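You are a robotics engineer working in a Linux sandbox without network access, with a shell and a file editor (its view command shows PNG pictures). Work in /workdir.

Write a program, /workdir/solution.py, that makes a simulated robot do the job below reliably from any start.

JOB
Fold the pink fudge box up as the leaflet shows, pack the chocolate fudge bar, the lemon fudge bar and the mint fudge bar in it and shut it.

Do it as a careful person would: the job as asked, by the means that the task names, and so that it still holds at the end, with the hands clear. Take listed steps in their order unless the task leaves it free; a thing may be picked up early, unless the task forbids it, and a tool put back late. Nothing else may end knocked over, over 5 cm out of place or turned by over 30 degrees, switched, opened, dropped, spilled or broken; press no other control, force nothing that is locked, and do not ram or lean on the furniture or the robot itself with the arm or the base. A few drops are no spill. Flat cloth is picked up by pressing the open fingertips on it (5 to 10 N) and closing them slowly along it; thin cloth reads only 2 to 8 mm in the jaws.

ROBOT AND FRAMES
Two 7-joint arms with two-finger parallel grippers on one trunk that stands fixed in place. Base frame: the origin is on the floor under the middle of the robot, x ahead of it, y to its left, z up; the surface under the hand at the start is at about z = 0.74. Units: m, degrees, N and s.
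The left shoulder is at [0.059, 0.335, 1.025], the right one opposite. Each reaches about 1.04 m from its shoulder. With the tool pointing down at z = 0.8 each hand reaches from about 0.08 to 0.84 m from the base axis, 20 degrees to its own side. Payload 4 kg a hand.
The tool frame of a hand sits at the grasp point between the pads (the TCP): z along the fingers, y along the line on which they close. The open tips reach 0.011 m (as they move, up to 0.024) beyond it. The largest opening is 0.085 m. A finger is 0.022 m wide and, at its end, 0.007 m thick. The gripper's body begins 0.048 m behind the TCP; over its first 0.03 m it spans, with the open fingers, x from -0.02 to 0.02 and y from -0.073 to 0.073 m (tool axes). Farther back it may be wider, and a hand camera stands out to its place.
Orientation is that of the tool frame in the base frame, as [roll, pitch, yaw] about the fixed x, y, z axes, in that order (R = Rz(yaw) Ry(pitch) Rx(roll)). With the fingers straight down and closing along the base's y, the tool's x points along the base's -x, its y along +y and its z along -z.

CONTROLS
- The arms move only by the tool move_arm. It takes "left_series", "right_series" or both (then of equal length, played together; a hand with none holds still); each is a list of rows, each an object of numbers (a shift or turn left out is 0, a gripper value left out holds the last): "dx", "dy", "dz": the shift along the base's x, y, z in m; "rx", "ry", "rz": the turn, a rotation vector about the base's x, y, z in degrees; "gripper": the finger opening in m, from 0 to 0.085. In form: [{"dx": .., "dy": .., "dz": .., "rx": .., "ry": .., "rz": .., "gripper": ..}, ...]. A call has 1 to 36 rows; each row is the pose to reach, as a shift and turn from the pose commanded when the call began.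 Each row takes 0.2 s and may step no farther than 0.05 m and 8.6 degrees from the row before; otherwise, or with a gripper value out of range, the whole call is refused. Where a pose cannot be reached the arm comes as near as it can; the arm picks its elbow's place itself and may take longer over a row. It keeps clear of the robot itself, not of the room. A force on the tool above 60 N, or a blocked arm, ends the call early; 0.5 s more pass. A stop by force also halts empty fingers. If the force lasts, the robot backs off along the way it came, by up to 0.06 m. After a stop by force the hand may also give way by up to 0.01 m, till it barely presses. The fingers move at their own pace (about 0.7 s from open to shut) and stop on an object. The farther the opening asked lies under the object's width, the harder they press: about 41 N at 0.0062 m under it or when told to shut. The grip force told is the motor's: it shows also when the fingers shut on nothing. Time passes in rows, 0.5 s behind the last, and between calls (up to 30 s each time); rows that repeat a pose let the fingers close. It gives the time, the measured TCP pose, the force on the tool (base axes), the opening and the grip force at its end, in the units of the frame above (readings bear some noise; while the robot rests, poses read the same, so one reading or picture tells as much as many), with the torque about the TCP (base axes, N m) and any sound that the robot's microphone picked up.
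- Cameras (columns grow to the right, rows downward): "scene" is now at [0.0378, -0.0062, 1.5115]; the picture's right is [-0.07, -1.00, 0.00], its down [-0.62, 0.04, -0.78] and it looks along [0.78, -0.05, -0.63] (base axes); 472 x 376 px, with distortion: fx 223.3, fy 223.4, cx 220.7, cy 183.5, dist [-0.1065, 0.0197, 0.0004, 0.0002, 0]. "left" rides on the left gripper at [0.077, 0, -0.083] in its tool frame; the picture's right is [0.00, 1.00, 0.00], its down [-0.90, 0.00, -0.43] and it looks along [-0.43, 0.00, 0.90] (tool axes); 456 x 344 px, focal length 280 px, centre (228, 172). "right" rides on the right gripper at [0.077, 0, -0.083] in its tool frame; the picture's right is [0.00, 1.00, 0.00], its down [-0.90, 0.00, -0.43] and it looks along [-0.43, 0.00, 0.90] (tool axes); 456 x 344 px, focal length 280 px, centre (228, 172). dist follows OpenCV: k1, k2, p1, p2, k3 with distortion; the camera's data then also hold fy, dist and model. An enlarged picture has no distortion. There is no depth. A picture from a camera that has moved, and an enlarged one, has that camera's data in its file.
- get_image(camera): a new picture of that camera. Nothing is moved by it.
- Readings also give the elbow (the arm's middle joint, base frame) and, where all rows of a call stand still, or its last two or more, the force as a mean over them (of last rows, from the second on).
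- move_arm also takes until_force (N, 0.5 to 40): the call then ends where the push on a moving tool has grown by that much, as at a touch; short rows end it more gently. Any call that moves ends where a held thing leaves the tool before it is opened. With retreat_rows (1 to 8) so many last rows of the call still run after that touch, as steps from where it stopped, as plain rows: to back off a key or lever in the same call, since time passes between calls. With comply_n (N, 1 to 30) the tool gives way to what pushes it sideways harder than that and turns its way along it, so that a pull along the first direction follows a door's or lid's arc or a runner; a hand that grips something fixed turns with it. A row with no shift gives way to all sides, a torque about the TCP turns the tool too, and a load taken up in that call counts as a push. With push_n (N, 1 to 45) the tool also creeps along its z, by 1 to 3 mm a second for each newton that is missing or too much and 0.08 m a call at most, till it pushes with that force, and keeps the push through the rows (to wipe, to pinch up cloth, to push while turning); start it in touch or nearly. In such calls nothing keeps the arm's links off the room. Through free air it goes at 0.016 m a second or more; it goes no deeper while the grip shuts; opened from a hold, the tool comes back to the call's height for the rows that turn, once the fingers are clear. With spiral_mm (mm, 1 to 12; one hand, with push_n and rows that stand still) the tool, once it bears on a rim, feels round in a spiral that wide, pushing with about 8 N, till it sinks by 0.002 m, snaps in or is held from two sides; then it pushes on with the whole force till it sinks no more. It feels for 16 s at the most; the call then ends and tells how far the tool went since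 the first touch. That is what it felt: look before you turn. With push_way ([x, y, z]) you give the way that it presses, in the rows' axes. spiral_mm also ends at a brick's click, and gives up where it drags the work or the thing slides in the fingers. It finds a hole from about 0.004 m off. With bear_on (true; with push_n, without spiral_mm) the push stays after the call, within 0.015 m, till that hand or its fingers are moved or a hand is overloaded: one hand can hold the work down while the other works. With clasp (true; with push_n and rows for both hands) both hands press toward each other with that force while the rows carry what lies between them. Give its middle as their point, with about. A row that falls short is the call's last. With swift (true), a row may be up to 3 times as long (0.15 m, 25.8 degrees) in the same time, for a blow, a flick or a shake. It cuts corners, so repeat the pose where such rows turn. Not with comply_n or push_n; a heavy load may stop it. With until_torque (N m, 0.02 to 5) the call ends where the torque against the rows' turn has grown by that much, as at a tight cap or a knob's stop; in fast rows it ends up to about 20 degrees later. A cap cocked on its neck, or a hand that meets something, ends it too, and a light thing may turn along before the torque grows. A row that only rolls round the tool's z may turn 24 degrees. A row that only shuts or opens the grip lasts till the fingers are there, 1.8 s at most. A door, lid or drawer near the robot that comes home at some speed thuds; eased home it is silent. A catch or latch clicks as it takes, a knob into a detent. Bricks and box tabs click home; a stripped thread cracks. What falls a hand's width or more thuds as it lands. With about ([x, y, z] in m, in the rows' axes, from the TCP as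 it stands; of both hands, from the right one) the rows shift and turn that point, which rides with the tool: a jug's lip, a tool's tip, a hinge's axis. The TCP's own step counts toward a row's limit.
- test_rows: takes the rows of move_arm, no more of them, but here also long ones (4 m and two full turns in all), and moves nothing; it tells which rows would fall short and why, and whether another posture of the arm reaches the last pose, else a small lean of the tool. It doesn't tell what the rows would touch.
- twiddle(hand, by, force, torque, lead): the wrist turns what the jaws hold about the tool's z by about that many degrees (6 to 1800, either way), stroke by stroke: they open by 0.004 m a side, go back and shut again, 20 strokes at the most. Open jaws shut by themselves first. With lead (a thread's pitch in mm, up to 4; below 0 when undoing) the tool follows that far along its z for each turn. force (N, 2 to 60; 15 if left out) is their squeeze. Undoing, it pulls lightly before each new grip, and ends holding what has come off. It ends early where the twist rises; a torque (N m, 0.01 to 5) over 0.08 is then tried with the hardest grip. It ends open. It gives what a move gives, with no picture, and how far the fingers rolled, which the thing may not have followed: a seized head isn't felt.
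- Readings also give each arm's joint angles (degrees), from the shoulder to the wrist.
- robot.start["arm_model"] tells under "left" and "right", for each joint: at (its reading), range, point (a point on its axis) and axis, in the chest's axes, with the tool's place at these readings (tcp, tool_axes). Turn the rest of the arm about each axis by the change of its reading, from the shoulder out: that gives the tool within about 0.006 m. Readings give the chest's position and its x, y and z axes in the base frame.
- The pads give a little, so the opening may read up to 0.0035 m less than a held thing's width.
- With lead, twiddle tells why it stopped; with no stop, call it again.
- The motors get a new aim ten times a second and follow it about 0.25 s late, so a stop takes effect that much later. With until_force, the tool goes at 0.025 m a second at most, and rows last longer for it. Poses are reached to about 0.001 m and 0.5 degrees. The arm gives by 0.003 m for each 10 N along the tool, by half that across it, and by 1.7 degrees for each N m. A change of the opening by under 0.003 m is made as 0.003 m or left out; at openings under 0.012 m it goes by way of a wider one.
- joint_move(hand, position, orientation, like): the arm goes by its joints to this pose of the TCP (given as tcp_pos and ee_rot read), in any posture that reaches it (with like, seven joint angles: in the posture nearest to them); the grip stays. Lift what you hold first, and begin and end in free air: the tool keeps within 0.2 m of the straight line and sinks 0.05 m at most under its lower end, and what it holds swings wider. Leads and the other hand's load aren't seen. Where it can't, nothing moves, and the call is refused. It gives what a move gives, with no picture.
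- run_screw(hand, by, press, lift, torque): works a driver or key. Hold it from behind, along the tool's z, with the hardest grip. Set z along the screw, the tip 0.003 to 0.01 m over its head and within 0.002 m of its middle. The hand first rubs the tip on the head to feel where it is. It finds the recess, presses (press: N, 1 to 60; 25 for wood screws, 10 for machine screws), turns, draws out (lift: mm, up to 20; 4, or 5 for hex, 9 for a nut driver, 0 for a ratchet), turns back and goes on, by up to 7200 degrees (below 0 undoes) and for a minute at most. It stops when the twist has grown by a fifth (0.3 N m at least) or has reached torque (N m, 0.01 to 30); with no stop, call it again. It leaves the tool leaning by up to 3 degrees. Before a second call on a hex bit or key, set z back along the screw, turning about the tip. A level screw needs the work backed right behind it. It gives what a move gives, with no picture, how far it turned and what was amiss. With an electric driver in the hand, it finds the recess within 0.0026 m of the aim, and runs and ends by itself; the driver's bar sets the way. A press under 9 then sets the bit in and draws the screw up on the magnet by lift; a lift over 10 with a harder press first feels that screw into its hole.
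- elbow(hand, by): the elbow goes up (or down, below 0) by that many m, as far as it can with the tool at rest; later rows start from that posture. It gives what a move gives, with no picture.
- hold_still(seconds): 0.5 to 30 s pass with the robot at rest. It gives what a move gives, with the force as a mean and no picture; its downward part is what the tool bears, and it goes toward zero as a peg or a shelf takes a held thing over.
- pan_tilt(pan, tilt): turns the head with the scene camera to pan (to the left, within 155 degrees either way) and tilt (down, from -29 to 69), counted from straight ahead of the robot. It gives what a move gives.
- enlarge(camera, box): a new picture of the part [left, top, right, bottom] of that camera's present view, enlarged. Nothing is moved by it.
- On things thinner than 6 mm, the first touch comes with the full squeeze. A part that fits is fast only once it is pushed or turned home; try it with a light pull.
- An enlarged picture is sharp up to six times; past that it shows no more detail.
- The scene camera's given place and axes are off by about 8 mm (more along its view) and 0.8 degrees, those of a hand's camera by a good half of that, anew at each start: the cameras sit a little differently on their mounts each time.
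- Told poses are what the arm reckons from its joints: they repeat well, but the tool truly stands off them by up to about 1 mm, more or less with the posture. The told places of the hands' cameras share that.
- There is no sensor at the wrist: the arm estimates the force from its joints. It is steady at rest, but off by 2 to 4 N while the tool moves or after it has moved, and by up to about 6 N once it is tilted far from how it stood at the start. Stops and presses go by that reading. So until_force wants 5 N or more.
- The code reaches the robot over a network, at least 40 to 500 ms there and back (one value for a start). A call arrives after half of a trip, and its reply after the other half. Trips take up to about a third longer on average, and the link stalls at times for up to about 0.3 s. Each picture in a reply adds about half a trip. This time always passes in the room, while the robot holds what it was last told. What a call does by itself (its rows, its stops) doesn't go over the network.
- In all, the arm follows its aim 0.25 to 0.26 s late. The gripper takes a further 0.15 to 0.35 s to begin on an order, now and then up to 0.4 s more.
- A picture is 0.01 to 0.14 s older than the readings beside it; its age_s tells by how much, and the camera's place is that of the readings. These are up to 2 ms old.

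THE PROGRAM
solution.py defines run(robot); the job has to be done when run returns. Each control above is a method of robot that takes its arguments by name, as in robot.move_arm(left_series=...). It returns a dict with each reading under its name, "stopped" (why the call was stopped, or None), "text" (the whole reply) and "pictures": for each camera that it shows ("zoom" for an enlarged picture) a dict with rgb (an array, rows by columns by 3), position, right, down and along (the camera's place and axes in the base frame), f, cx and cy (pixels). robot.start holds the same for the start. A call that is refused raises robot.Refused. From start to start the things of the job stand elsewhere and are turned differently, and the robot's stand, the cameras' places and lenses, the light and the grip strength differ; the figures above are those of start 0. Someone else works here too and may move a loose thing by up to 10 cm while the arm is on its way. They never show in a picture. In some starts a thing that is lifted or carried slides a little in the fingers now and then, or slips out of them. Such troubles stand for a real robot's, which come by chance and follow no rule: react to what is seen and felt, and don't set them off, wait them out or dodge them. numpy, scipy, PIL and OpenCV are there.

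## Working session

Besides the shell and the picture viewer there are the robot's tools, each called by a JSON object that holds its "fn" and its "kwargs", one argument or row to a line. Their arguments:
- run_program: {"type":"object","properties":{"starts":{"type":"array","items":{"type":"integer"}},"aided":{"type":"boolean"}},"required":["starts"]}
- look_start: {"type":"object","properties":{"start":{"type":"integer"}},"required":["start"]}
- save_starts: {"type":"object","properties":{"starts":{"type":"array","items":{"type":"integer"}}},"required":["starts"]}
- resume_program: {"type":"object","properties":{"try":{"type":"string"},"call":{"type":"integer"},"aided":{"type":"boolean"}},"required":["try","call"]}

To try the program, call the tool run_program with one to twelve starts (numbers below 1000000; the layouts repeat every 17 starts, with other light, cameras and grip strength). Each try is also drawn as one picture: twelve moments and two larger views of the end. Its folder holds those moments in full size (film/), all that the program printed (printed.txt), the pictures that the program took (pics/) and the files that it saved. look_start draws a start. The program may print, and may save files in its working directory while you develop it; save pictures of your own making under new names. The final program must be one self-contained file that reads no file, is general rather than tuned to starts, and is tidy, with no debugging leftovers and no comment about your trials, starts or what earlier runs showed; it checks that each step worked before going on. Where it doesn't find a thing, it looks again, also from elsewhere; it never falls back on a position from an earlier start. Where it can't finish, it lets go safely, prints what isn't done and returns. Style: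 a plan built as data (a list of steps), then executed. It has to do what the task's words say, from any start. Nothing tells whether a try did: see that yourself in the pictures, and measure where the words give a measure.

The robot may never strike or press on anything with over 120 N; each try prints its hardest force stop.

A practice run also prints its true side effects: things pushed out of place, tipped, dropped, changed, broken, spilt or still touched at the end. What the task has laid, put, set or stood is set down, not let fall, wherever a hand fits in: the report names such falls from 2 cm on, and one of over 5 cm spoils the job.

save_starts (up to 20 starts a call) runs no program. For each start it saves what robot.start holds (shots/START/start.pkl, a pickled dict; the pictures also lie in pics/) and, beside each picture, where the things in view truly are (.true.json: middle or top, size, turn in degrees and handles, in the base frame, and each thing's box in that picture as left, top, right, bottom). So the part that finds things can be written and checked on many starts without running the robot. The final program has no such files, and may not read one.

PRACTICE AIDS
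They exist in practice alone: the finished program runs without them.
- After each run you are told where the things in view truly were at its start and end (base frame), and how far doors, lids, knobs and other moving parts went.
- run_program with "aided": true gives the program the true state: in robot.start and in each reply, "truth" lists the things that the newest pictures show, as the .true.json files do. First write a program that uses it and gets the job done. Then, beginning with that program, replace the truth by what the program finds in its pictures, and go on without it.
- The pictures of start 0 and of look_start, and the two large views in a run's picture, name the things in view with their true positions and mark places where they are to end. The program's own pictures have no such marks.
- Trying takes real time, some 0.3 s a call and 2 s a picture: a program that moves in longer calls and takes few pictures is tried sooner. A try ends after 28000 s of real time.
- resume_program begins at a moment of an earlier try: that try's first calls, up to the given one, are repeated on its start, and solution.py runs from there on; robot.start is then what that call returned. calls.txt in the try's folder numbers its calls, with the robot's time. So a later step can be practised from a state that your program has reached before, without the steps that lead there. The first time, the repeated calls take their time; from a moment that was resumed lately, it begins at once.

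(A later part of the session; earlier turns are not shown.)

```bash
cd /workdir; ls
```

```text
__pycache__
dev.py
lay.py
lib.py
mont.py
pics
plan.py
rect.py
runs
shots
solution.py
start0
v
```

```bash
cd /workdir; cat lib.py; cat dev.py; cat solution.py
```

```text
import numpy as np, cv2
from scipy.spatial.transform import Rotation as Rot
np.set_printoptions(precision=4, suppress=True, linewidth=200)
A=np.array
def unit(v): v=A(v,float); return v/np.linalg.norm(v)
def Rz(a): return Rot.from_euler('z',a,degrees=True).as_matrix()
def Rx(a): return Rot.from_euler('x',a,degrees=True).as_matrix()
def Ry(a): return Rot.from_euler('y',a,degrees=True).as_matrix()
def reach(w):
    lat=0.0376-(0.085-w)/2
    return 0.011+(np.sqrt(0.05715**2-lat**2)-0.04304)*0.013/0.0141
def frame(z,x):
    z=unit(z); x=A(x,float); x=unit(x-z*(x@z)); return np.c_[x,np.cross(z,x),z]
def extra(r): return ' | '.join(l for l in r['text'].split('\n') if not l.startswith(('time_s','left_','right_','chest','head','left joints','right joints')))
class Rob:
    strict=True
    def __init__(s,robot):
        s.r=robot; s.last=robot.start; s.p={}; s.R={}; s.g={}; s.T={}; s.n=0
        for h in ('left','right'):
            s.sync(h); s.g[h]=s.last[h+'_grip_width']
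        s.note(s.last)
    def note(s,r):
        for t in r.get('truth',[]): s.T[t['name'].replace('pink fudge ','').replace('box ','')]=t
    def pos(s,h): return A(s.last[h+'_tcp_pos'])
    def rot(s,h): return Rot.from_euler('xyz',s.last[h+'_ee_rot'],degrees=True).as_matrix()
    def force(s,h): return A(s.last[h+'_force'])
    def sync(s,h): s.p[h]=s.pos(h); s.R[h]=s.rot(h)
    def call(s,name,**kw):
        r=getattr(s.r,name)(**kw); s.n+=1
        if 'left_tcp_pos' in r: s.last=r
        s.note(r); return r
    def go(s,left=None,right=None,step=0.04,astep=8.0,**kw):
        """each: list of (p,R,g); lists of equal length"""
        W={h:w for h,w in (('left',left),('right',right)) if w is not None}
        W={h:(w if isinstance(w,list) else [w]) for h,w in W.items()}
        n=max(len(w) for w in W.values())
        cur={h:(s.p[h],s.R[h],s.g[h]) for h in W}; rows={h:[] for h in W}
        for i in range(n):
            tg={}; k=1
            for h,w in W.items():
                t=w[min(i,len(w)-1)]
                t=tuple(cur[h][j] if (j>=len(t) or t[j] is None) else t[j] for j in range(3)); t=(A(t[0],float),t[1],t[2])
                rv=Rot.from_matrix(t[1]@cur[h][1].T).as_rotvec(); tg[h]=(t,rv)
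                k=max(k,int(np.ceil(np.linalg.norm(t[0]-cur[h][0])/step-1e-6)),int(np.ceil(np.degrees(np.linalg.norm(rv))/astep-1e-6)))
            for h,(t,rv) in tg.items():
                c=cur[h]
                for j in range(1,k+1):
                    f=j/k; rows[h].append((c[0]+(t[0]-c[0])*f,Rot.from_rotvec(rv*f).as_matrix()@c[1],t[2]))
                cur[h]=t
        N=len(next(iter(rows.values())))
        a=-36
        while a+36<N:
            a+=36; args={}
            for h in W:
                L=[]
                for p,R,g in rows[h][a:a+36]:
                    d=p-s.p[h]; rv=Rot.from_matrix(R@s.R[h].T).as_rotvec(degrees=True)
                    L.append(dict(dx=d[0],dy=d[1],dz=d[2],rx=rv[0],ry=rv[1],rz=rv[2],gripper=float(np.clip(g,0,0.085))))
                args[h+'_series']=[{k:float(v) for k,v in l.items()} for l in L]
            r=s.call('move_arm',**args,**kw)
            for h in W: s.p[h],s.R[h],s.g[h]=rows[h][min(a+35,N-1)]
            if r['stopped']:
                print('  STOP',r['stopped'][:70])
                for h in W: s.sync(h)
                if 'held thing' in r['stopped']:
                    import re
                    a+=min(int(re.search(r'row (\d+)',r['stopped']).group(1)),N-a-1)-36; continue
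                break
            if 'push_n' in kw:
                for h in W: s.sync(h)
            for h in W:
                e=np.linalg.norm(s.pos(h)-s.p[h])
                if 'out of reach' in r['text'] or 'short by' in r['text'] or e>0.03:
                    print('  OFF',h,s.pos(h)-s.p[h],extra(r))
                    if s.strict and e>0.01: raise RuntimeError('short')
        return r
    def test(s,**W):
        args={}
        for h,w in W.items():
            L=[]
            for p,R,g in (w if isinstance(w,list) else [w]):
                d=p-s.p[h]; rv=Rot.from_matrix(R@s.R[h].T).as_rotvec(degrees=True)
                L.append({k:float(v) for k,v in dict(dx=d[0],dy=d[1],dz=d[2],rx=rv[0],ry=rv[1],rz=rv[2],gripper=g).items()})
            args[h+'_series']=L
        return s.call('test_rows',**args)
    def mv(s,h,w,**kw): return s.go(**{h:w},**kw)
    def pic(s,cam,name=None,box=None):
        r=s.call('get_image',camera=cam) if box is None else s.call('enlarge',camera=cam,box=[int(b) for b in box])
        p=next(iter(r['pictures'].values()))
        if name: cv2.imwrite(name+'.png',p['rgb'][:,:,::-1])
        return p
    def ang(s,tag=''):
        tr={t['name'].replace('pink fudge ','').replace('box ',''):t for t in s.last.get('truth',[])}
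        b=tr.get('box')
        print(f'[{s.n}] t={s.last["time_s"]:.0f}',tag,{n:t['now'] for n,t in tr.items() if 'now' in t and abs(t['now'])>0.6}, b and (b['centre'],b['yaw'],b['tilt']),'F',s.force('left'),s.force('right'))
def project(p,X):
    d=A(X,float)-p['position']; x=d@p['right']/(d@p['along']); y=d@p['down']/(d@p['along'])
    if 'dist' in p:
        k=p['dist']; r=x*x+y*y; s=1+k[0]*r+k[1]*r*r
        x,y=x*s+2*k[2]*x*y+k[3]*(r+2*x*x), y*s+k[2]*(r+2*y*y)+2*k[3]*x*y
    return np.stack([p['cx']+p['f']*x,p['cy']+p.get('fy',p['f'])*y],-1)
def zoom(b,X,name=None,half=60,cam='scene'):
    if not hasattr(b,'scene'): b.scene=b.pic('scene')
    u,v=project(b.scene,X)
    return b.pic('scene',name,[max(0,u-half),max(0,v-half*.8),min(472,u+half),min(376,v+half*.8)])
def tipose(tip,z,x,g):
    R=frame(z,x); return (A(tip)-R[:,2]*reach(g),R,g)
def sd(a): return np.sin(np.radians(a))
def cd(a): return np.cos(np.radians(a))
class Arm:
    def __init__(s,start,h):
        m=start['arm_model'][h]; C=A(start['chest axes']).T; o=A(start['chest position'])
        s.h=h; s.at=A(m['at']); s.lim=A(m['range']); s.pt=A(m['point'])@C.T+o; s.ax=A([unit(a) for a in A(m['axis'])@C.T])
        s.tcp=C@A(m['tcp'])+o; U,_,V=np.linalg.svd(C@A(m['tool_axes']).T); s.R0=U@V
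    def fk(s,q):
        R=np.eye(3); t=np.zeros(3); P=[];X=[]
        Rs=Rot.from_rotvec(s.ax*np.radians(A(q)-s.at)[:,None]).as_matrix()
        for i in range(7):
            P.append(R@s.pt[i]+t); X.append(R@s.ax[i])
            t=t+R@(s.pt[i]-Rs[i]@s.pt[i]); R=R@Rs[i]
        return R@s.tcp+t,R@s.R0,A(P),A(X)
    def ik(s,p,R,q0,it=60,pull=None):
        q=A(q0,float).copy()
        for k in range(it):
            a,Ra,P,X=s.fk(q); e=np.r_[p-a,0.3*Rot.from_matrix(R@Ra.T).as_rotvec()]
            J=np.r_[np.cross(X,a-P).T,0.3*X.T]; Ji=J.T@np.linalg.inv(J@J.T+1e-4*np.eye(6)); d=Ji@e
            if pull is not None and k<it-8: d=d+(np.eye(7)-Ji@J)@np.radians(pull(q,P))
            elif np.linalg.norm(e)<1e-5: break
            d=d*min(1,0.4/max(1e-9,np.abs(d).max()))
            q=np.clip(q+np.degrees(d),s.lim[:,0]+1,s.lim[:,1]-1)
        return q,np.linalg.norm(e)
    def margin(s,q): return np.minimum(q-s.lim[:,0],s.lim[:,1]-q).min()
    def best(s,p,R):
        out=[]; home=A([-10,40,-45,80,25,70,0.])
        for j7 in (-150,-50,50,150):
            q0=home.copy(); q0[6]=j7
            q,e=s.ik(p,R,q0,pull=lambda q,P:0.3*(home-q)*A([1,1,1,0,.3,.3,0]))
            out.append((e>1e-3,-min(s.margin(q),30),np.abs(q-home)[:6].sum(),q))
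        out.sort(key=lambda o:o[:3]); return out[0][3],not out[0][0]
def jmove(b,h,pose,like=None):
    if not hasattr(b,'arm'): b.arm={k:Arm(b.r.start,k) for k in ('left','right')}
    p,R,g=pose
    if like is None: like,ok=b.arm[h].best(p,R)
    r=b.call('joint_move',hand=h,position=[float(v) for v in p],orientation=[float(v) for v in Rot.from_matrix(R).as_euler('xyz',degrees=True)],like=[float(v) for v in like])
    b.p[h]=A(p); b.R[h]=R
    print('  jmove',h,np.round(like),r[h+'_joint angles'],b.pos(h)-p,extra(r))
    if g is not None and abs(g-b.g[h])>0.001: b.mv(h,(None,None,g))
def turnpath(b,h,pose,n=12):
    if not hasattr(b,'arm'): b.arm={k:Arm(b.r.start,k) for k in ('left','right')}
    p,R,g=pose; q0=A(b.last[h+'_joint angles']); q1,ok=b.arm[h].best(p,R)
    R0=b.R[h]
    sw=Rot.align_vectors([R[:,2]],[R0[:,2]])[0]
    D=(sw.as_matrix()@R0).T@R; roll=np.degrees(np.arctan2(D[1,0],D[0,0]))
    sg=np.sign(b.arm[h].ax[6]@b.arm[h].R0[:,2]); want=(q1[6]-q0[6])*sg
    roll+=360*np.round((want-roll)/360)
    return [(b.p[h]+(p-b.p[h])*f,Rot.from_rotvec(sw.as_rotvec()*f).as_matrix()@R0@Rz(roll*f),g) for f in np.linspace(0,1,n+1)[1:]]
def turn(b,**W):
    r=b.go(**{h:turnpath(b,h,w) for h,w in W.items()})
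    if 0: print('  turn',{h:b.last[h+'_joint angles'] for h in W})
from lib import *
class Job(Rob):
    only=None
    def __init__(b,robot):
        super().__init__(robot); b.scene=b.pic('scene'); b.locate()
    def locate(b):
        box=b.T['box']; b.c=A(box['centre']); b.c[2]=0.74; R=Rz(box['yaw'])
        if R[0,0]>0: R[:,0]*=-1; b.F,b.K='right','left'
        else: b.F,b.K='left','right'
        b.B=R
    def W(b,x,y,z): return b.c+b.B@A([x,y,z])
    def P(b,tip,z,x,g=0): return tipose(b.W(*tip),b.B@A(z),b.B@A(x),g)
    def st(b,tag,h=None,names=None):
        box=b.T['box']; tr={t['name'].replace('pink fudge ','').replace('box ',''):t for t in b.last.get('truth',[])}
        s=''
        if h: s=f'tip {np.round(b.B.T@(b.pos(h)+b.rot(h)[:,2]*reach(b.last[h+"_grip_width"])-b.c)*1000,1)} g {b.last[h+"_grip_width"]*1000:.1f} F {np.round(b.B.T@b.force(h),1)}'
        ab=lambda n:''.join(w[0] for w in n.split()) if n not in('lid','lid flap') else n[-4:]
        print(f'[{b.n}] {tag}',s,'box',np.round(b.B.T@(A(box['centre'])-b.c)*1000),box['yaw'],box['tilt'],' '.join(f"{ab(n)}={t['now']:.0f}" for n,t in tr.items() if 'now' in t and abs(t['now'])>1.5 and (not b.only or ab(n) in b.only)))
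    def snap(b,name,at=(0,0,0.02),half=50): zoom(b,b.W(*at),name,half)
    def hold(b,h,x,y,lean,depth=0.014):
        """lean: degrees, + leans toward +y"""
        z=[0,-sd(lean),-cd(lean)]; xx=[0,np.sign(lean),0]
        top=b.P((x,y,0.10 if y<0.1 else 0.15),z,xx)
        turn(b,**{h:top})
        p,R,g=b.P((x,y,0.008),z,xx)
        b.mv(h,[(p+[0,0,0.01],R,g),(p,R,g)])
        r=b.mv(h,[(p,R,g)]*8,push_n=32,push_way=[0,0,-1],bear_on=True)
        b.held=(h,p,R)
    def unhold(b):
        h,p,R=b.held; b.mv(h,(b.p[h]+[0,0,0.03],),step=0.006); q=b.p[h]+[0,0,0.1]; b.mv(h,[(q,)]*3); print('resync',b.pos(h)-b.p[h]); b.sync(h)
    def park(b,h,y):
        b.mv(h,(b.p[h]+[0,0,max(0,0.92-b.p[h][2])],)); p=b.W(0.03,y,0.2); b.mv(h,(p,))
    def side(b,s,y=0.02):
        b.locate()
        h=b.K; g=0.02; L=0.0508; hx=0.0816; z0=-0.0005; r=L-0.011
        R=lambda x,z: b.P((s*(x+0.011),y,z),[0,0,-1],[1,0,0],g)
        arc=lambda a: R(hx+r*cd(a),z0+r*sd(a))
        turn(b,**{h:R(0.14,0.1)})
        b.mv(h,[R(0.14,0.02),R(0.14,z0),R(0.14,z0)])
        b.mv(h,arc(0),step=0.004); b.st('edge',h)
        b.mv(h,[arc(a) for a in range(6,157,6)]); b.call('hold_still',seconds=8); b.st('top',h)
        b.mv(h,[arc(a) for a in range(132,60,-12)]+[R(0.115,0.04),R(0.115,0.1)]); b.st('rel',h)
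    def ear(b,h,sx,sy,amax=152):
        r=0.042; z=0.018
        def peg(a):
            d=A([-sx*sd(a),sy*cd(a)]); n=A([sx*cd(a),sy*sd(a)])
            return A([sx*0.0816,sy*0.0833])+r*d+(0.0015+0.011*abs(n[0])+0.007*abs(n[1]))*n
        R=lambda q,z: b.P((q[0],q[1],z),[0,0,-1],[1,0,0],0)
        q0=(sx*0.128,sy*0.125); b.locate()
        turn(b,**{h:R(q0,0.09)})
        b.mv(h,[R(q0,z)]+[R(peg(a),z) for a in np.linspace(0,amax,17)]); b.call('hold_still',seconds=6); b.st('ear',h)
        b.mv(h,[R(peg(a),z) for a in np.linspace(amax,70,7)]+[R(peg(70),0.09)]); b.st('rel',h)
    def tip(b,h): return b.B.T@(b.pos(h)+b.rot(h)[:,2]*reach(b.last[h+"_grip_width"])-b.c)
    def front1(b,amax=75):
        h=b.F; lean=10; b.locate()
        def P(a,g,up=0):
            M=Rx(a); o=A([0,-0.0866,0.0015])
            z=M@A([0,-sd(lean),-cd(lean)]); t=o+M@(A([0.0826,-0.025,0.02])-o)+[0,0,0.002*min(1,a/10)+up]
            p,R,_=b.P(t,z,M@A([0,1,0]),0); return p,R,g
        turn(b,**{h:P(0,0.04,0.09)})
        b.mv(h,[P(0,0.04),P(0,0.04),P(0,0),P(0,0)]); b.st('grip',h)
        b.mv(h,[P(a,0) for a in range(0,amax+1,5)]); b.call('hold_still',seconds=5); b.st('top',h); b.snap('e',(0,-0.1,0.05),80)
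        b.mv(h,[P(a,0) for a in range(amax,-1,-5)]+[P(0,0),P(0,0.04),P(0,0.04),P(0,0.04,0.09)]); b.st('rel',h); b.snap('f3',(0,-0.1,0.02))
    def raise_front(b,th0=35):
        h=b.F
        def R(u,v,t):
            z=A([0,sd(t),-cd(t)]); x=A([0,cd(t),sd(t)])
            return b.P(A([0,-0.0866+u,0.0015+v])-0.011*x,z,-x,0.02)
        def arc(th,ps,t,back=0):
            q=0.0511*A([-cd(th),sd(th)])+0.034*A([-cd(th+ps),sd(th+ps)])+0.0015*A([-sd(th+ps),-cd(th+ps)])
            return R(q[0]-back,q[1],t)
        p,Q,g=arc(th0-10,0,35,0.04); turn(b,**{h:(p+[0,0,0.1],Q,g)})
        b.mv(h,[arc(th0-10,0,35,0.04),arc(th0-10,0,35)]); b.st('under',h)
        b.mv(h,[arc(t,0,np.interp(t,[55,90],[35,15])) for t in range(th0-5,91,5)]); b.st('90',h)
        b.mv(h,[arc(90,t,np.interp(t,[0,95],[15,-15])) for t in range(0,46,5)]); b.st('45',h)
        b.mv(h,[arc(90,t,np.interp(t,[0,95],[15,-15])) for t in range(45,96,5)]); b.call('hold_still',seconds=4); b.st('95',h); b.snap('e',(0,-0.1,0.02))
        b.mv(h,[arc(90,t,np.interp(t,[0,95],[15,-15])) for t in range(90,-1,-10)]+[arc(90,0,15,0.06)]); b.st('rel',h)
    def vee(b,a,al,g):
        """a = (u,v) inner tip corner of the outer finger relative to front hinge"""
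        e=A([cd(al),sd(al)]); m=A(a)+e*g/2
        return b.P((0,-0.0866+m[0],0.0015+m[1]),[0,sd(al),-cd(al)],[1,0,0],g)
    def front2(b):
        h=b.F; r=0.034
        def w(ps,du=0,dv=0):
            p2=min(ps,90)
            q=A([0.0067*sd(p2),0.0511+0.0067*cd(p2)])+np.interp(ps,[70,170],[0.031,0.04])*A([sd(ps),cd(ps)])+0.0015*A([-cd(ps),sd(ps)])
            a=A([-0.0015,min(r,q[1])]); d=q-a
            return b.vee(a+[du,dv],np.degrees(np.arctan2(d[1],d[0])),np.linalg.norm(d))
        turn(b,**{h:w(65,-0.07,0.04)})
        b.mv(h,[w(65,-0.07,0.005),w(65,-0.045,0.005)]); b.st('near',h); b.snap('g0',(0,-0.1,0.02))
        b.mv(h,[w(65,-0.02,0.005),w(65)],step=0.004); b.st('up',h); b.snap('g1',(0,-0.1,0.02))
        for T in (65,90,115,140,160):
            r_=b.mv(h,[w(ps) for ps in np.arange(T+2.5,min(T+26,181),2.5)]); b.st('ps%d'%(T+25),h); print(extra(r_).replace('stops so far',''),end='')
        r=b.mv(h,[(None,None,0)]*3); print(extra(r)); b.st('pinch',h); b.snap('g2',(0,-0.1,0.02))
        b.mv(h,[(None,None,0.04)]*3); b.mv(h,(b.p[h]+[0,0,0.1],)); b.st('rel',h); b.snap('h',(0,-0.1,0.02))
    def sweep(b,h,o,d,L,amax,xx,hold=6):
        g=0.02; z0=-0.0015; o=A(o); d=A(d)
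        R=lambda u,z: b.P((*(o+d*(u+0.011)),z),[0,0,-1],xx,g)
        turn(b,**{h:R(L+0.008,0.1)})
        b.mv(h,[R(L+0.008,0.02),R(L+0.008,z0),R(L+0.008,z0)])
        u=L-0.009
        for i in range(3):
            b.mv(h,[R(u,z0)]*2,step=0.004); b.st('edge',h); e=(b.tip(h)[:2]-o)@d-0.011
            if e-u>0.007: break
            u-=(0.009-(e-u))*1.5
        c=e-L; r=u-c
        arc=lambda a: R(c+r*cd(a),z0+r*sd(a))
        b.mv(h,[arc(a) for a in np.linspace(0,amax,27)]); b.call('hold_still',seconds=hold); b.st('top',h)
        b.mv(h,[arc(a) for a in np.linspace(amax,60,7)]+[R(0.04,0.04),R(0.04,0.1)]); b.st('rel',h)
    def raise_lid(b,amax=65):
        h=b.K; lean=35; b.locate()
        def P(a,g,up=0):
            M=Rx(a); o=A([0,0.0866,0.0015])
            z=M@A([0,-sd(lean),-cd(lean)]); t=o+M@(A([0.079,0.235,0.02])-o)+[0,0,up]
            p,R,_=b.P(t,z,M@A([0,-1,0]),0); return p,R,g
        turn(b,**{h:P(0,0.04,0.09)})
        b.mv(h,[P(0,0.04),P(0,0.04),P(0,0),P(0,0)]); b.st('grip',h)
        b.mv(h,[P(a,0) for a in range(0,amax+1,5)]); b.call('hold_still',seconds=6); b.st('top',h)
        b.mv(h,[P(a,0) for a in range(amax,24,-5)]+[P(25,0),P(25,0.04),P(25,0.04),P(25,0.04,0.1)]); b.st('rel',h)
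    def shift(b,dx,dy):
        h=b.F; b.locate()
        def P(z,g,x=0,y=0):
            p,R,_=b.P((x,-0.0833+y,z),[0,0,-1],[1,0,0],0.009); return p,R,g
        turn(b,**{h:P(0.1,0.04)})
        b.mv(h,[P(0.025,0.04),P(0.025,0.04),P(0.025,0),P(0.025,0),P(0.027,0),P(0.027,0,dx,dy),P(0.025,0,dx,dy),P(0.025,0,dx,dy),P(0.025,0.04,dx,dy),P(0.025,0.04,dx,dy),P(0.12,0.04,dx,dy)],step=0.02)
        b.st('shift',h); b.locate()
    def pitch_back(b,amax=75):
        h=b.K; lean=-10; b.locate()
        def P(a,g,up=0):
            M=Rx(-a); o=A([0,0.0866,0.0015])
            z=M@A([0,-sd(lean),-cd(lean)]); t=o+M@(A([0.0816,0.025,0.02])-o)+[0,0,0.002*min(1,a/10)+up]
            p,R,_=b.P(t,z,M@A([0,-1,0]),0); return p,R,g
        turn(b,**{h:P(0,0.04,0.09)})
        b.mv(h,[P(0,0.04),P(0,0.04),P(0,0),P(0,0)]); b.st('grip',h)
        b.mv(h,[P(a,0) for a in range(0,amax+1,5)]); b.call('hold_still',seconds=5); b.st('top',h); b.snap('e',(0,0.1,0.05),80)
        b.mv(h,[P(a,0) for a in range(amax,-1,-5)]+[P(0,0),P(0,0.04),P(0,0.04),P(0,0.04,0.2)]); b.st('rel',h)
    def lidpose(b,bw,la,t,back=0,a=0.135,dy=0,lead=False):
        q=A([0.0866+dy,0.0015])+0.051*A([cd(bw),sd(bw)])+a*A([cd(bw+la),sd(bw+la)])+(0.0015+back)*A([sd(bw+la),-cd(bw+la)])
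        z=A([0,-sd(t),-cd(t)]); x=A([0,-cd(t),sd(t)]); n=A([0,-sd(bw+la),cd(bw+la)])
        return b.P(A([0,q[0],q[1]])-0.011*np.clip((x@n)/0.15,-1,1)*x,z,x,0)
    def pack(b,name,y):
        b.locate(); t=b.T[name]; c=A(t['centre']); best=None
        if not hasattr(b,'arm'): b.arm={k:Arm(b.r.start,k) for k in ('left','right')}
        for h in('left','right'):
            for yaw in (t['yaw'],t['yaw']+180):
                for be in range(-30,31,2):
                    for al in range(-5,41,5):
                        Q=Rx(be)@Ry(-al)@np.diag([1,-1,-1.]); R=Rz(yaw)@Q
                        if np.linalg.norm(c-R[:,2]*0.31-b.arm[h].pt[1]*0-A([0.058,0.335*(1 if h=='left' else -1),1.025]))<0.718:
                            k=3*abs(be)+abs(al)
                            if best is None or k<best[0]: best=(k,h,yaw,be,al,Q)
        k,h,yaw,be,al,Q=best; print(name,best[:5])
        def P(c,yaw,g,up=0):
            R=Rz(yaw)@Q; p=c+R[:,2]*(0.005-reach(0.034)); return p+[0,0,up],R,g
        turn(b,**{h:P(c,yaw,0.055,0.1)})
        b.mv(h,[P(c,yaw,0.055,0.02),P(c,yaw,0.055),P(c,yaw,0.055),P(c,yaw,0.03),P(c,yaw,0.03)]); f0=b.force(h); b.st('grip',h)
        b.mv(h,[P(c,yaw,0.03,0.07)]*2); b.call('hold_still',seconds=1); print(b.force(h)-f0,b.last[h+'_grip_force'],b.T[name])
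        d=b.W(0,y,0.016); by=np.degrees(np.arctan2(b.B[1,0],b.B[0,0]))
        y2=by+180 if al>10 else min((by,by+180),key=lambda v:abs((v-yaw+180)%360-180))
        turn(b,**{h:P(d,y2,0.03,0.07)})
        b.mv(h,[P(d,y2,0.03,0.01)]); b.mv(h,[P(d,y2,0.03)]*2,step=0.004); b.st('set',h)
        b.mv(h,[P(d,y2,0.042)]*2+[P(d,y2,0.042,0.12)]); b.st('rel',h); t=b.T[name]; print(b.B.T@(A(t['centre'])-b.c),t['yaw'],t['tilt'])
        b.park(h,-0.3 if h==b.F else 0.35)
    def backstop(b):
        h=b.F; b.locate(); t=25
        P=lambda dy,z: b.P((0,-0.0885-0.011*cd(t)-dy,z),[0,sd(t),-cd(t)],[0,-1,0],0.08)
        turn(b,**{h:P(0.02,0.1)}); b.mv(h,[P(0.02,0.018),P(0,0.018)])
    def shut(b):
        h=b.K; b.locate(); th0=b.T['back wall']['now']
        tl=lambda bw,la: np.interp(bw+la,[90,180],[35,20])
        p,R,g=b.lidpose(th0,0,35,0,0.145); p[2]-=0.015; p2=p+b.B@A([0,0.05,0]); turn(b,**{h:(p2+[0,0,0.12],R,g)})
        b.mv(h,[(p2,R,g),(p,R,g)],step=0.01); b.st('under',h)
        for T,U in ((th0,50),(50,90)):
            b.mv(h,[b.lidpose(t,0,35,0,0.145,lead=True) for t in np.linspace(T,U,10)]); b.st(U,h)
        for T,U in ((0,20),(20,40),(40,55),(55,70),(70,80),(80,90),(90,93)):
            r=b.mv(h,[b.lidpose(90,t,tl(90,t),0,0.145) for t in np.linspace(T,U,7)]); b.st(U,h); print(extra(r),end='')
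            if U in(40,70,90): b.snap('s%d'%U,(0,0,0.05),50)
        b.call('hold_still',seconds=10)
        b.mv(h,[b.lidpose(90,90,20,0.02),b.lidpose(90,90,20,0.12)]); b.st('rel',h); b.call('hold_still',seconds=10); b.st('end',h); b.park(h,0.3); b.park(b.F,-0.3); b.snap('t',(0,0,0.05),40)
import sys
sys.path.insert(0,'/workdir')
from dev import *
def run(robot):
    b=Job(robot); b.only=('bw','lid','flap','rlw','llw')
    b.hold(b.F,0,0.21,-35); b.st('held')
    b.locate(); b.sweep(b.K,(0.077,0.25),(1,0),0.042,150,[1,0,0])
    b.unhold(); b.park(b.F,-0.3); b.raise_lid(); b.snap('a',(0,0.1,0.02),60); b.st('free')
    b.backstop(); b.shut()
```

```bash
cd /workdir; cat runs/042_start16/printed.txt | cut -c1-200; ls runs/042_start16 runs/042_start16/pics; cat mont.py; tail -45 runs/042_start16/calls.txt | cut -c1-120; python3 mont.py . s40 s70 s90 t
```

```text
[4] held  box [0. 0. 1.] 173.0 0 llw=87 flap=102
[7] edge tip [129.  252.8  -1.6] g 20.3 F [10.9  5.2  2.1] box [-1.  2.  2.] 173.0 0 llw=87 flap=102
[9] top tip [ 57.8 250.   17.8] g 20.3 F [2.6 1.7 3.4] box [-2.  2.  1.] 174.0 0 rlw=150 llw=87 flap=102
[10] rel tip [128.9 249.9  99.3] g 19.9 F [0.  2.1 0.5] box [-2.  2.  1.] 174.0 0 llw=87 rlw=88 flap=102
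resync [-0.0011 -0.0012 -0.023 ]
[16] grip tip [ 80.1 234.5  19.7] g 3.1 F [ 3.5  1.4 -1.3] box [1. 0. 1.] 173.0 0 rlw=90 flap=102 llw=87
[18] top tip [ 80.6 132.7 142.8] g 2.7 F [-1.2  2.3 -2. ] box [ 1. -4.  2.] 172.0 0 rlw=89 lid=6 flap=102 llw=87 bw=59
[19] rel tip [ 79.5 213.7 182.9] g 40.2 F [ 2.1  2.2 -0.7] box [ 3. -1.  1.] 173.0 0 rlw=88 flap=102 llw=87 bw=15
[20] free  box [ 3. -1.  1.] 173.0 0 rlw=88 flap=102 llw=87 bw=15
[24] under tip [  1.4 285.2  28.9] g 0.0 F [ 4.6  1.9 -2.4] box [0. 0. 1.] 173.0 0 flap=102 rlw=88 llw=87
[25] 50 tip [  0.8 222.  144.5] g 0.0 F [ 4.3  1.3 -3.4] box [0. 0. 1.] 173.0 0 flap=102 lid=5 rlw=88 llw=87
[26] 90 tip [  1.2  96.7 191.1] g 0.0 F [ 3.5  2.8 -0.9] box [0. 0. 1.] 173.0 0 flap=102 lid=10 rlw=88 llw=87
[27] 20 tip [  0.8  47.3 183.4] g 0.0 F [ 5.5  1.4 -0.7] box [0. 0. 1.] 173.0 0 flap=102 lid=19 rlw=88 llw=87
[28] 40 tip [  0.8   4.1 158.9] g 0.0 F [ 2.5  2.  -0.1] box [0. 0. 1.] 173.0 0 flap=102 lid=39 rlw=88 llw=87
[30] 55 tip [  1.2 -21.5 132.1] g 0.0 F [ 2.6  2.5 -2.1] box [0. 0. 1.] 173.0 0 flap=102 lid=54 rlw=88 llw=87
[31] 70 tip [  1.3 -52.6 105.7] g 0.0 F [3.7 1.4 0.2] box [0. 0. 1.] 173.0 0 flap=102 lid=69 rlw=88 llw=88
[33] 80 tip [  0.9 -66.5  82.7] g 0.0 F [ 3.4  1.8 -0.5] box [0. 0. 1.] 173.0 0 flap=102 lid=80 rlw=88 llw=88
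[34] 90 tip [  1.2 -68.4  57.6] g 0.0 F [3.9 0.7 0.7] box [0. 0. 1.] 173.0 0 flap=102 lid=90 rlw=88 llw=88
[36] 93 tip [  0.8 -68.5  50.9] g 0.0 F [ 3.   1.2 -0.1] box [-0.  1.  1.] 173.0 0 flap=102 lid=92 rlw=88 llw=88
[38] rel tip [  0.4 -58.4 177.8] g 0.0 F [ 3.1  1.3 -3.2] box [-0.  1.  1.] 173.0 0 flap=102 lid=56 rlw=88 llw=87
[39] end tip [  0.5 -58.8 177.6] g 0.0 F [ 2.7  1.5 -2.4] box [-0.  1.  1.] 173.0 0 flap=102 lid=56 rlw=88 llw=87
runs/042_start16:
a.png
calls.txt
film
film.png
pics
printed.txt
s40.png
s70.png
s90.png
solution.py
t.png

runs/042_start16/pics:
234_zoom.json
234_zoom.png
235_scene.json
235_scene.png
256_zoom.json
256_zoom.png
265_zoom.json
265_zoom.png
269_zoom.json
269_zoom.png
272_zoom.json
272_zoom.png
282_zoom.json
282_zoom.png
import sys,cv2,numpy as np,glob
# usage: mont.py run name1 name2 ... -> v/m.png
d=sorted(glob.glob('runs/%s*'%sys.argv[1]))[-1] if sys.argv[1]!='.' else sorted(glob.glob('runs/*'))[-1]
fs=[]
for n in sys.argv[2:]: fs+=sorted(glob.glob(f'{d}/{n}.png'))
nc=2 if len(fs)<=4 else 3 if len(fs)<=9 else 4
w=600 if nc==2 else 456 if nc==3 else 380; h=int(w*.77)
ims=[]
for f in fs:
    im=cv2.resize(cv2.imread(f),(w,h),interpolation=cv2.INTER_CUBIC); cv2.putText(im,f.split('/')[-1][:-4],(5,18),0,0.55,(255,0,0),2); ims.append(im)
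while len(ims)%nc: ims.append(np.zeros_like(ims[0]))
cv2.imwrite('v/m.png',np.vstack([np.hstack(ims[i:i+nc]) for i in range(0,len(ims),nc)]))
print(d,len(fs))
186 507.3 s enlarge
187 507.5 s get_image
188 511.4 s move_arm
189 513.1 s move_arm
190 515.3 s move_arm
191 523.2 s move_arm
192 524.6 s move_arm
193 526.5 s move_arm
194 532.5 s move_arm
195 539.1 s hold_still
196 542.5 s move_arm
197 544.9 s move_arm
198 546.5 s move_arm
199 547.6 s move_arm
200 550.8 s move_arm
201 557.0 s move_arm
202 559.7 s move_arm
203 563.1 s move_arm
204 569.8 s hold_still
205 574.0 s move_arm
206 574.1 s enlarge
207 577.2 s move_arm
208 578.7 s move_arm
209 581.8 s move_arm
210 585.8 s move_arm
211 588.5 s move_arm
212 591.3 s move_arm
213 593.4 s move_arm
214 595.4 s move_arm
215 595.6 s enlarge
216 597.7 s move_arm
217 599.9 s move_arm
218 600.1 s enlarge
219 602.2 s move_arm
220 604.2 s move_arm
221 604.4 s enlarge
222 606.5 s move_arm
223 617.1 s hold_still
224 618.5 s move_arm
225 629.2 s hold_still
226 630.1 s move_arm
227 632.7 s move_arm
228 634.3 s move_arm
229 635.9 s move_arm
230 636.0 s enlarge
runs/042_start16 4
```

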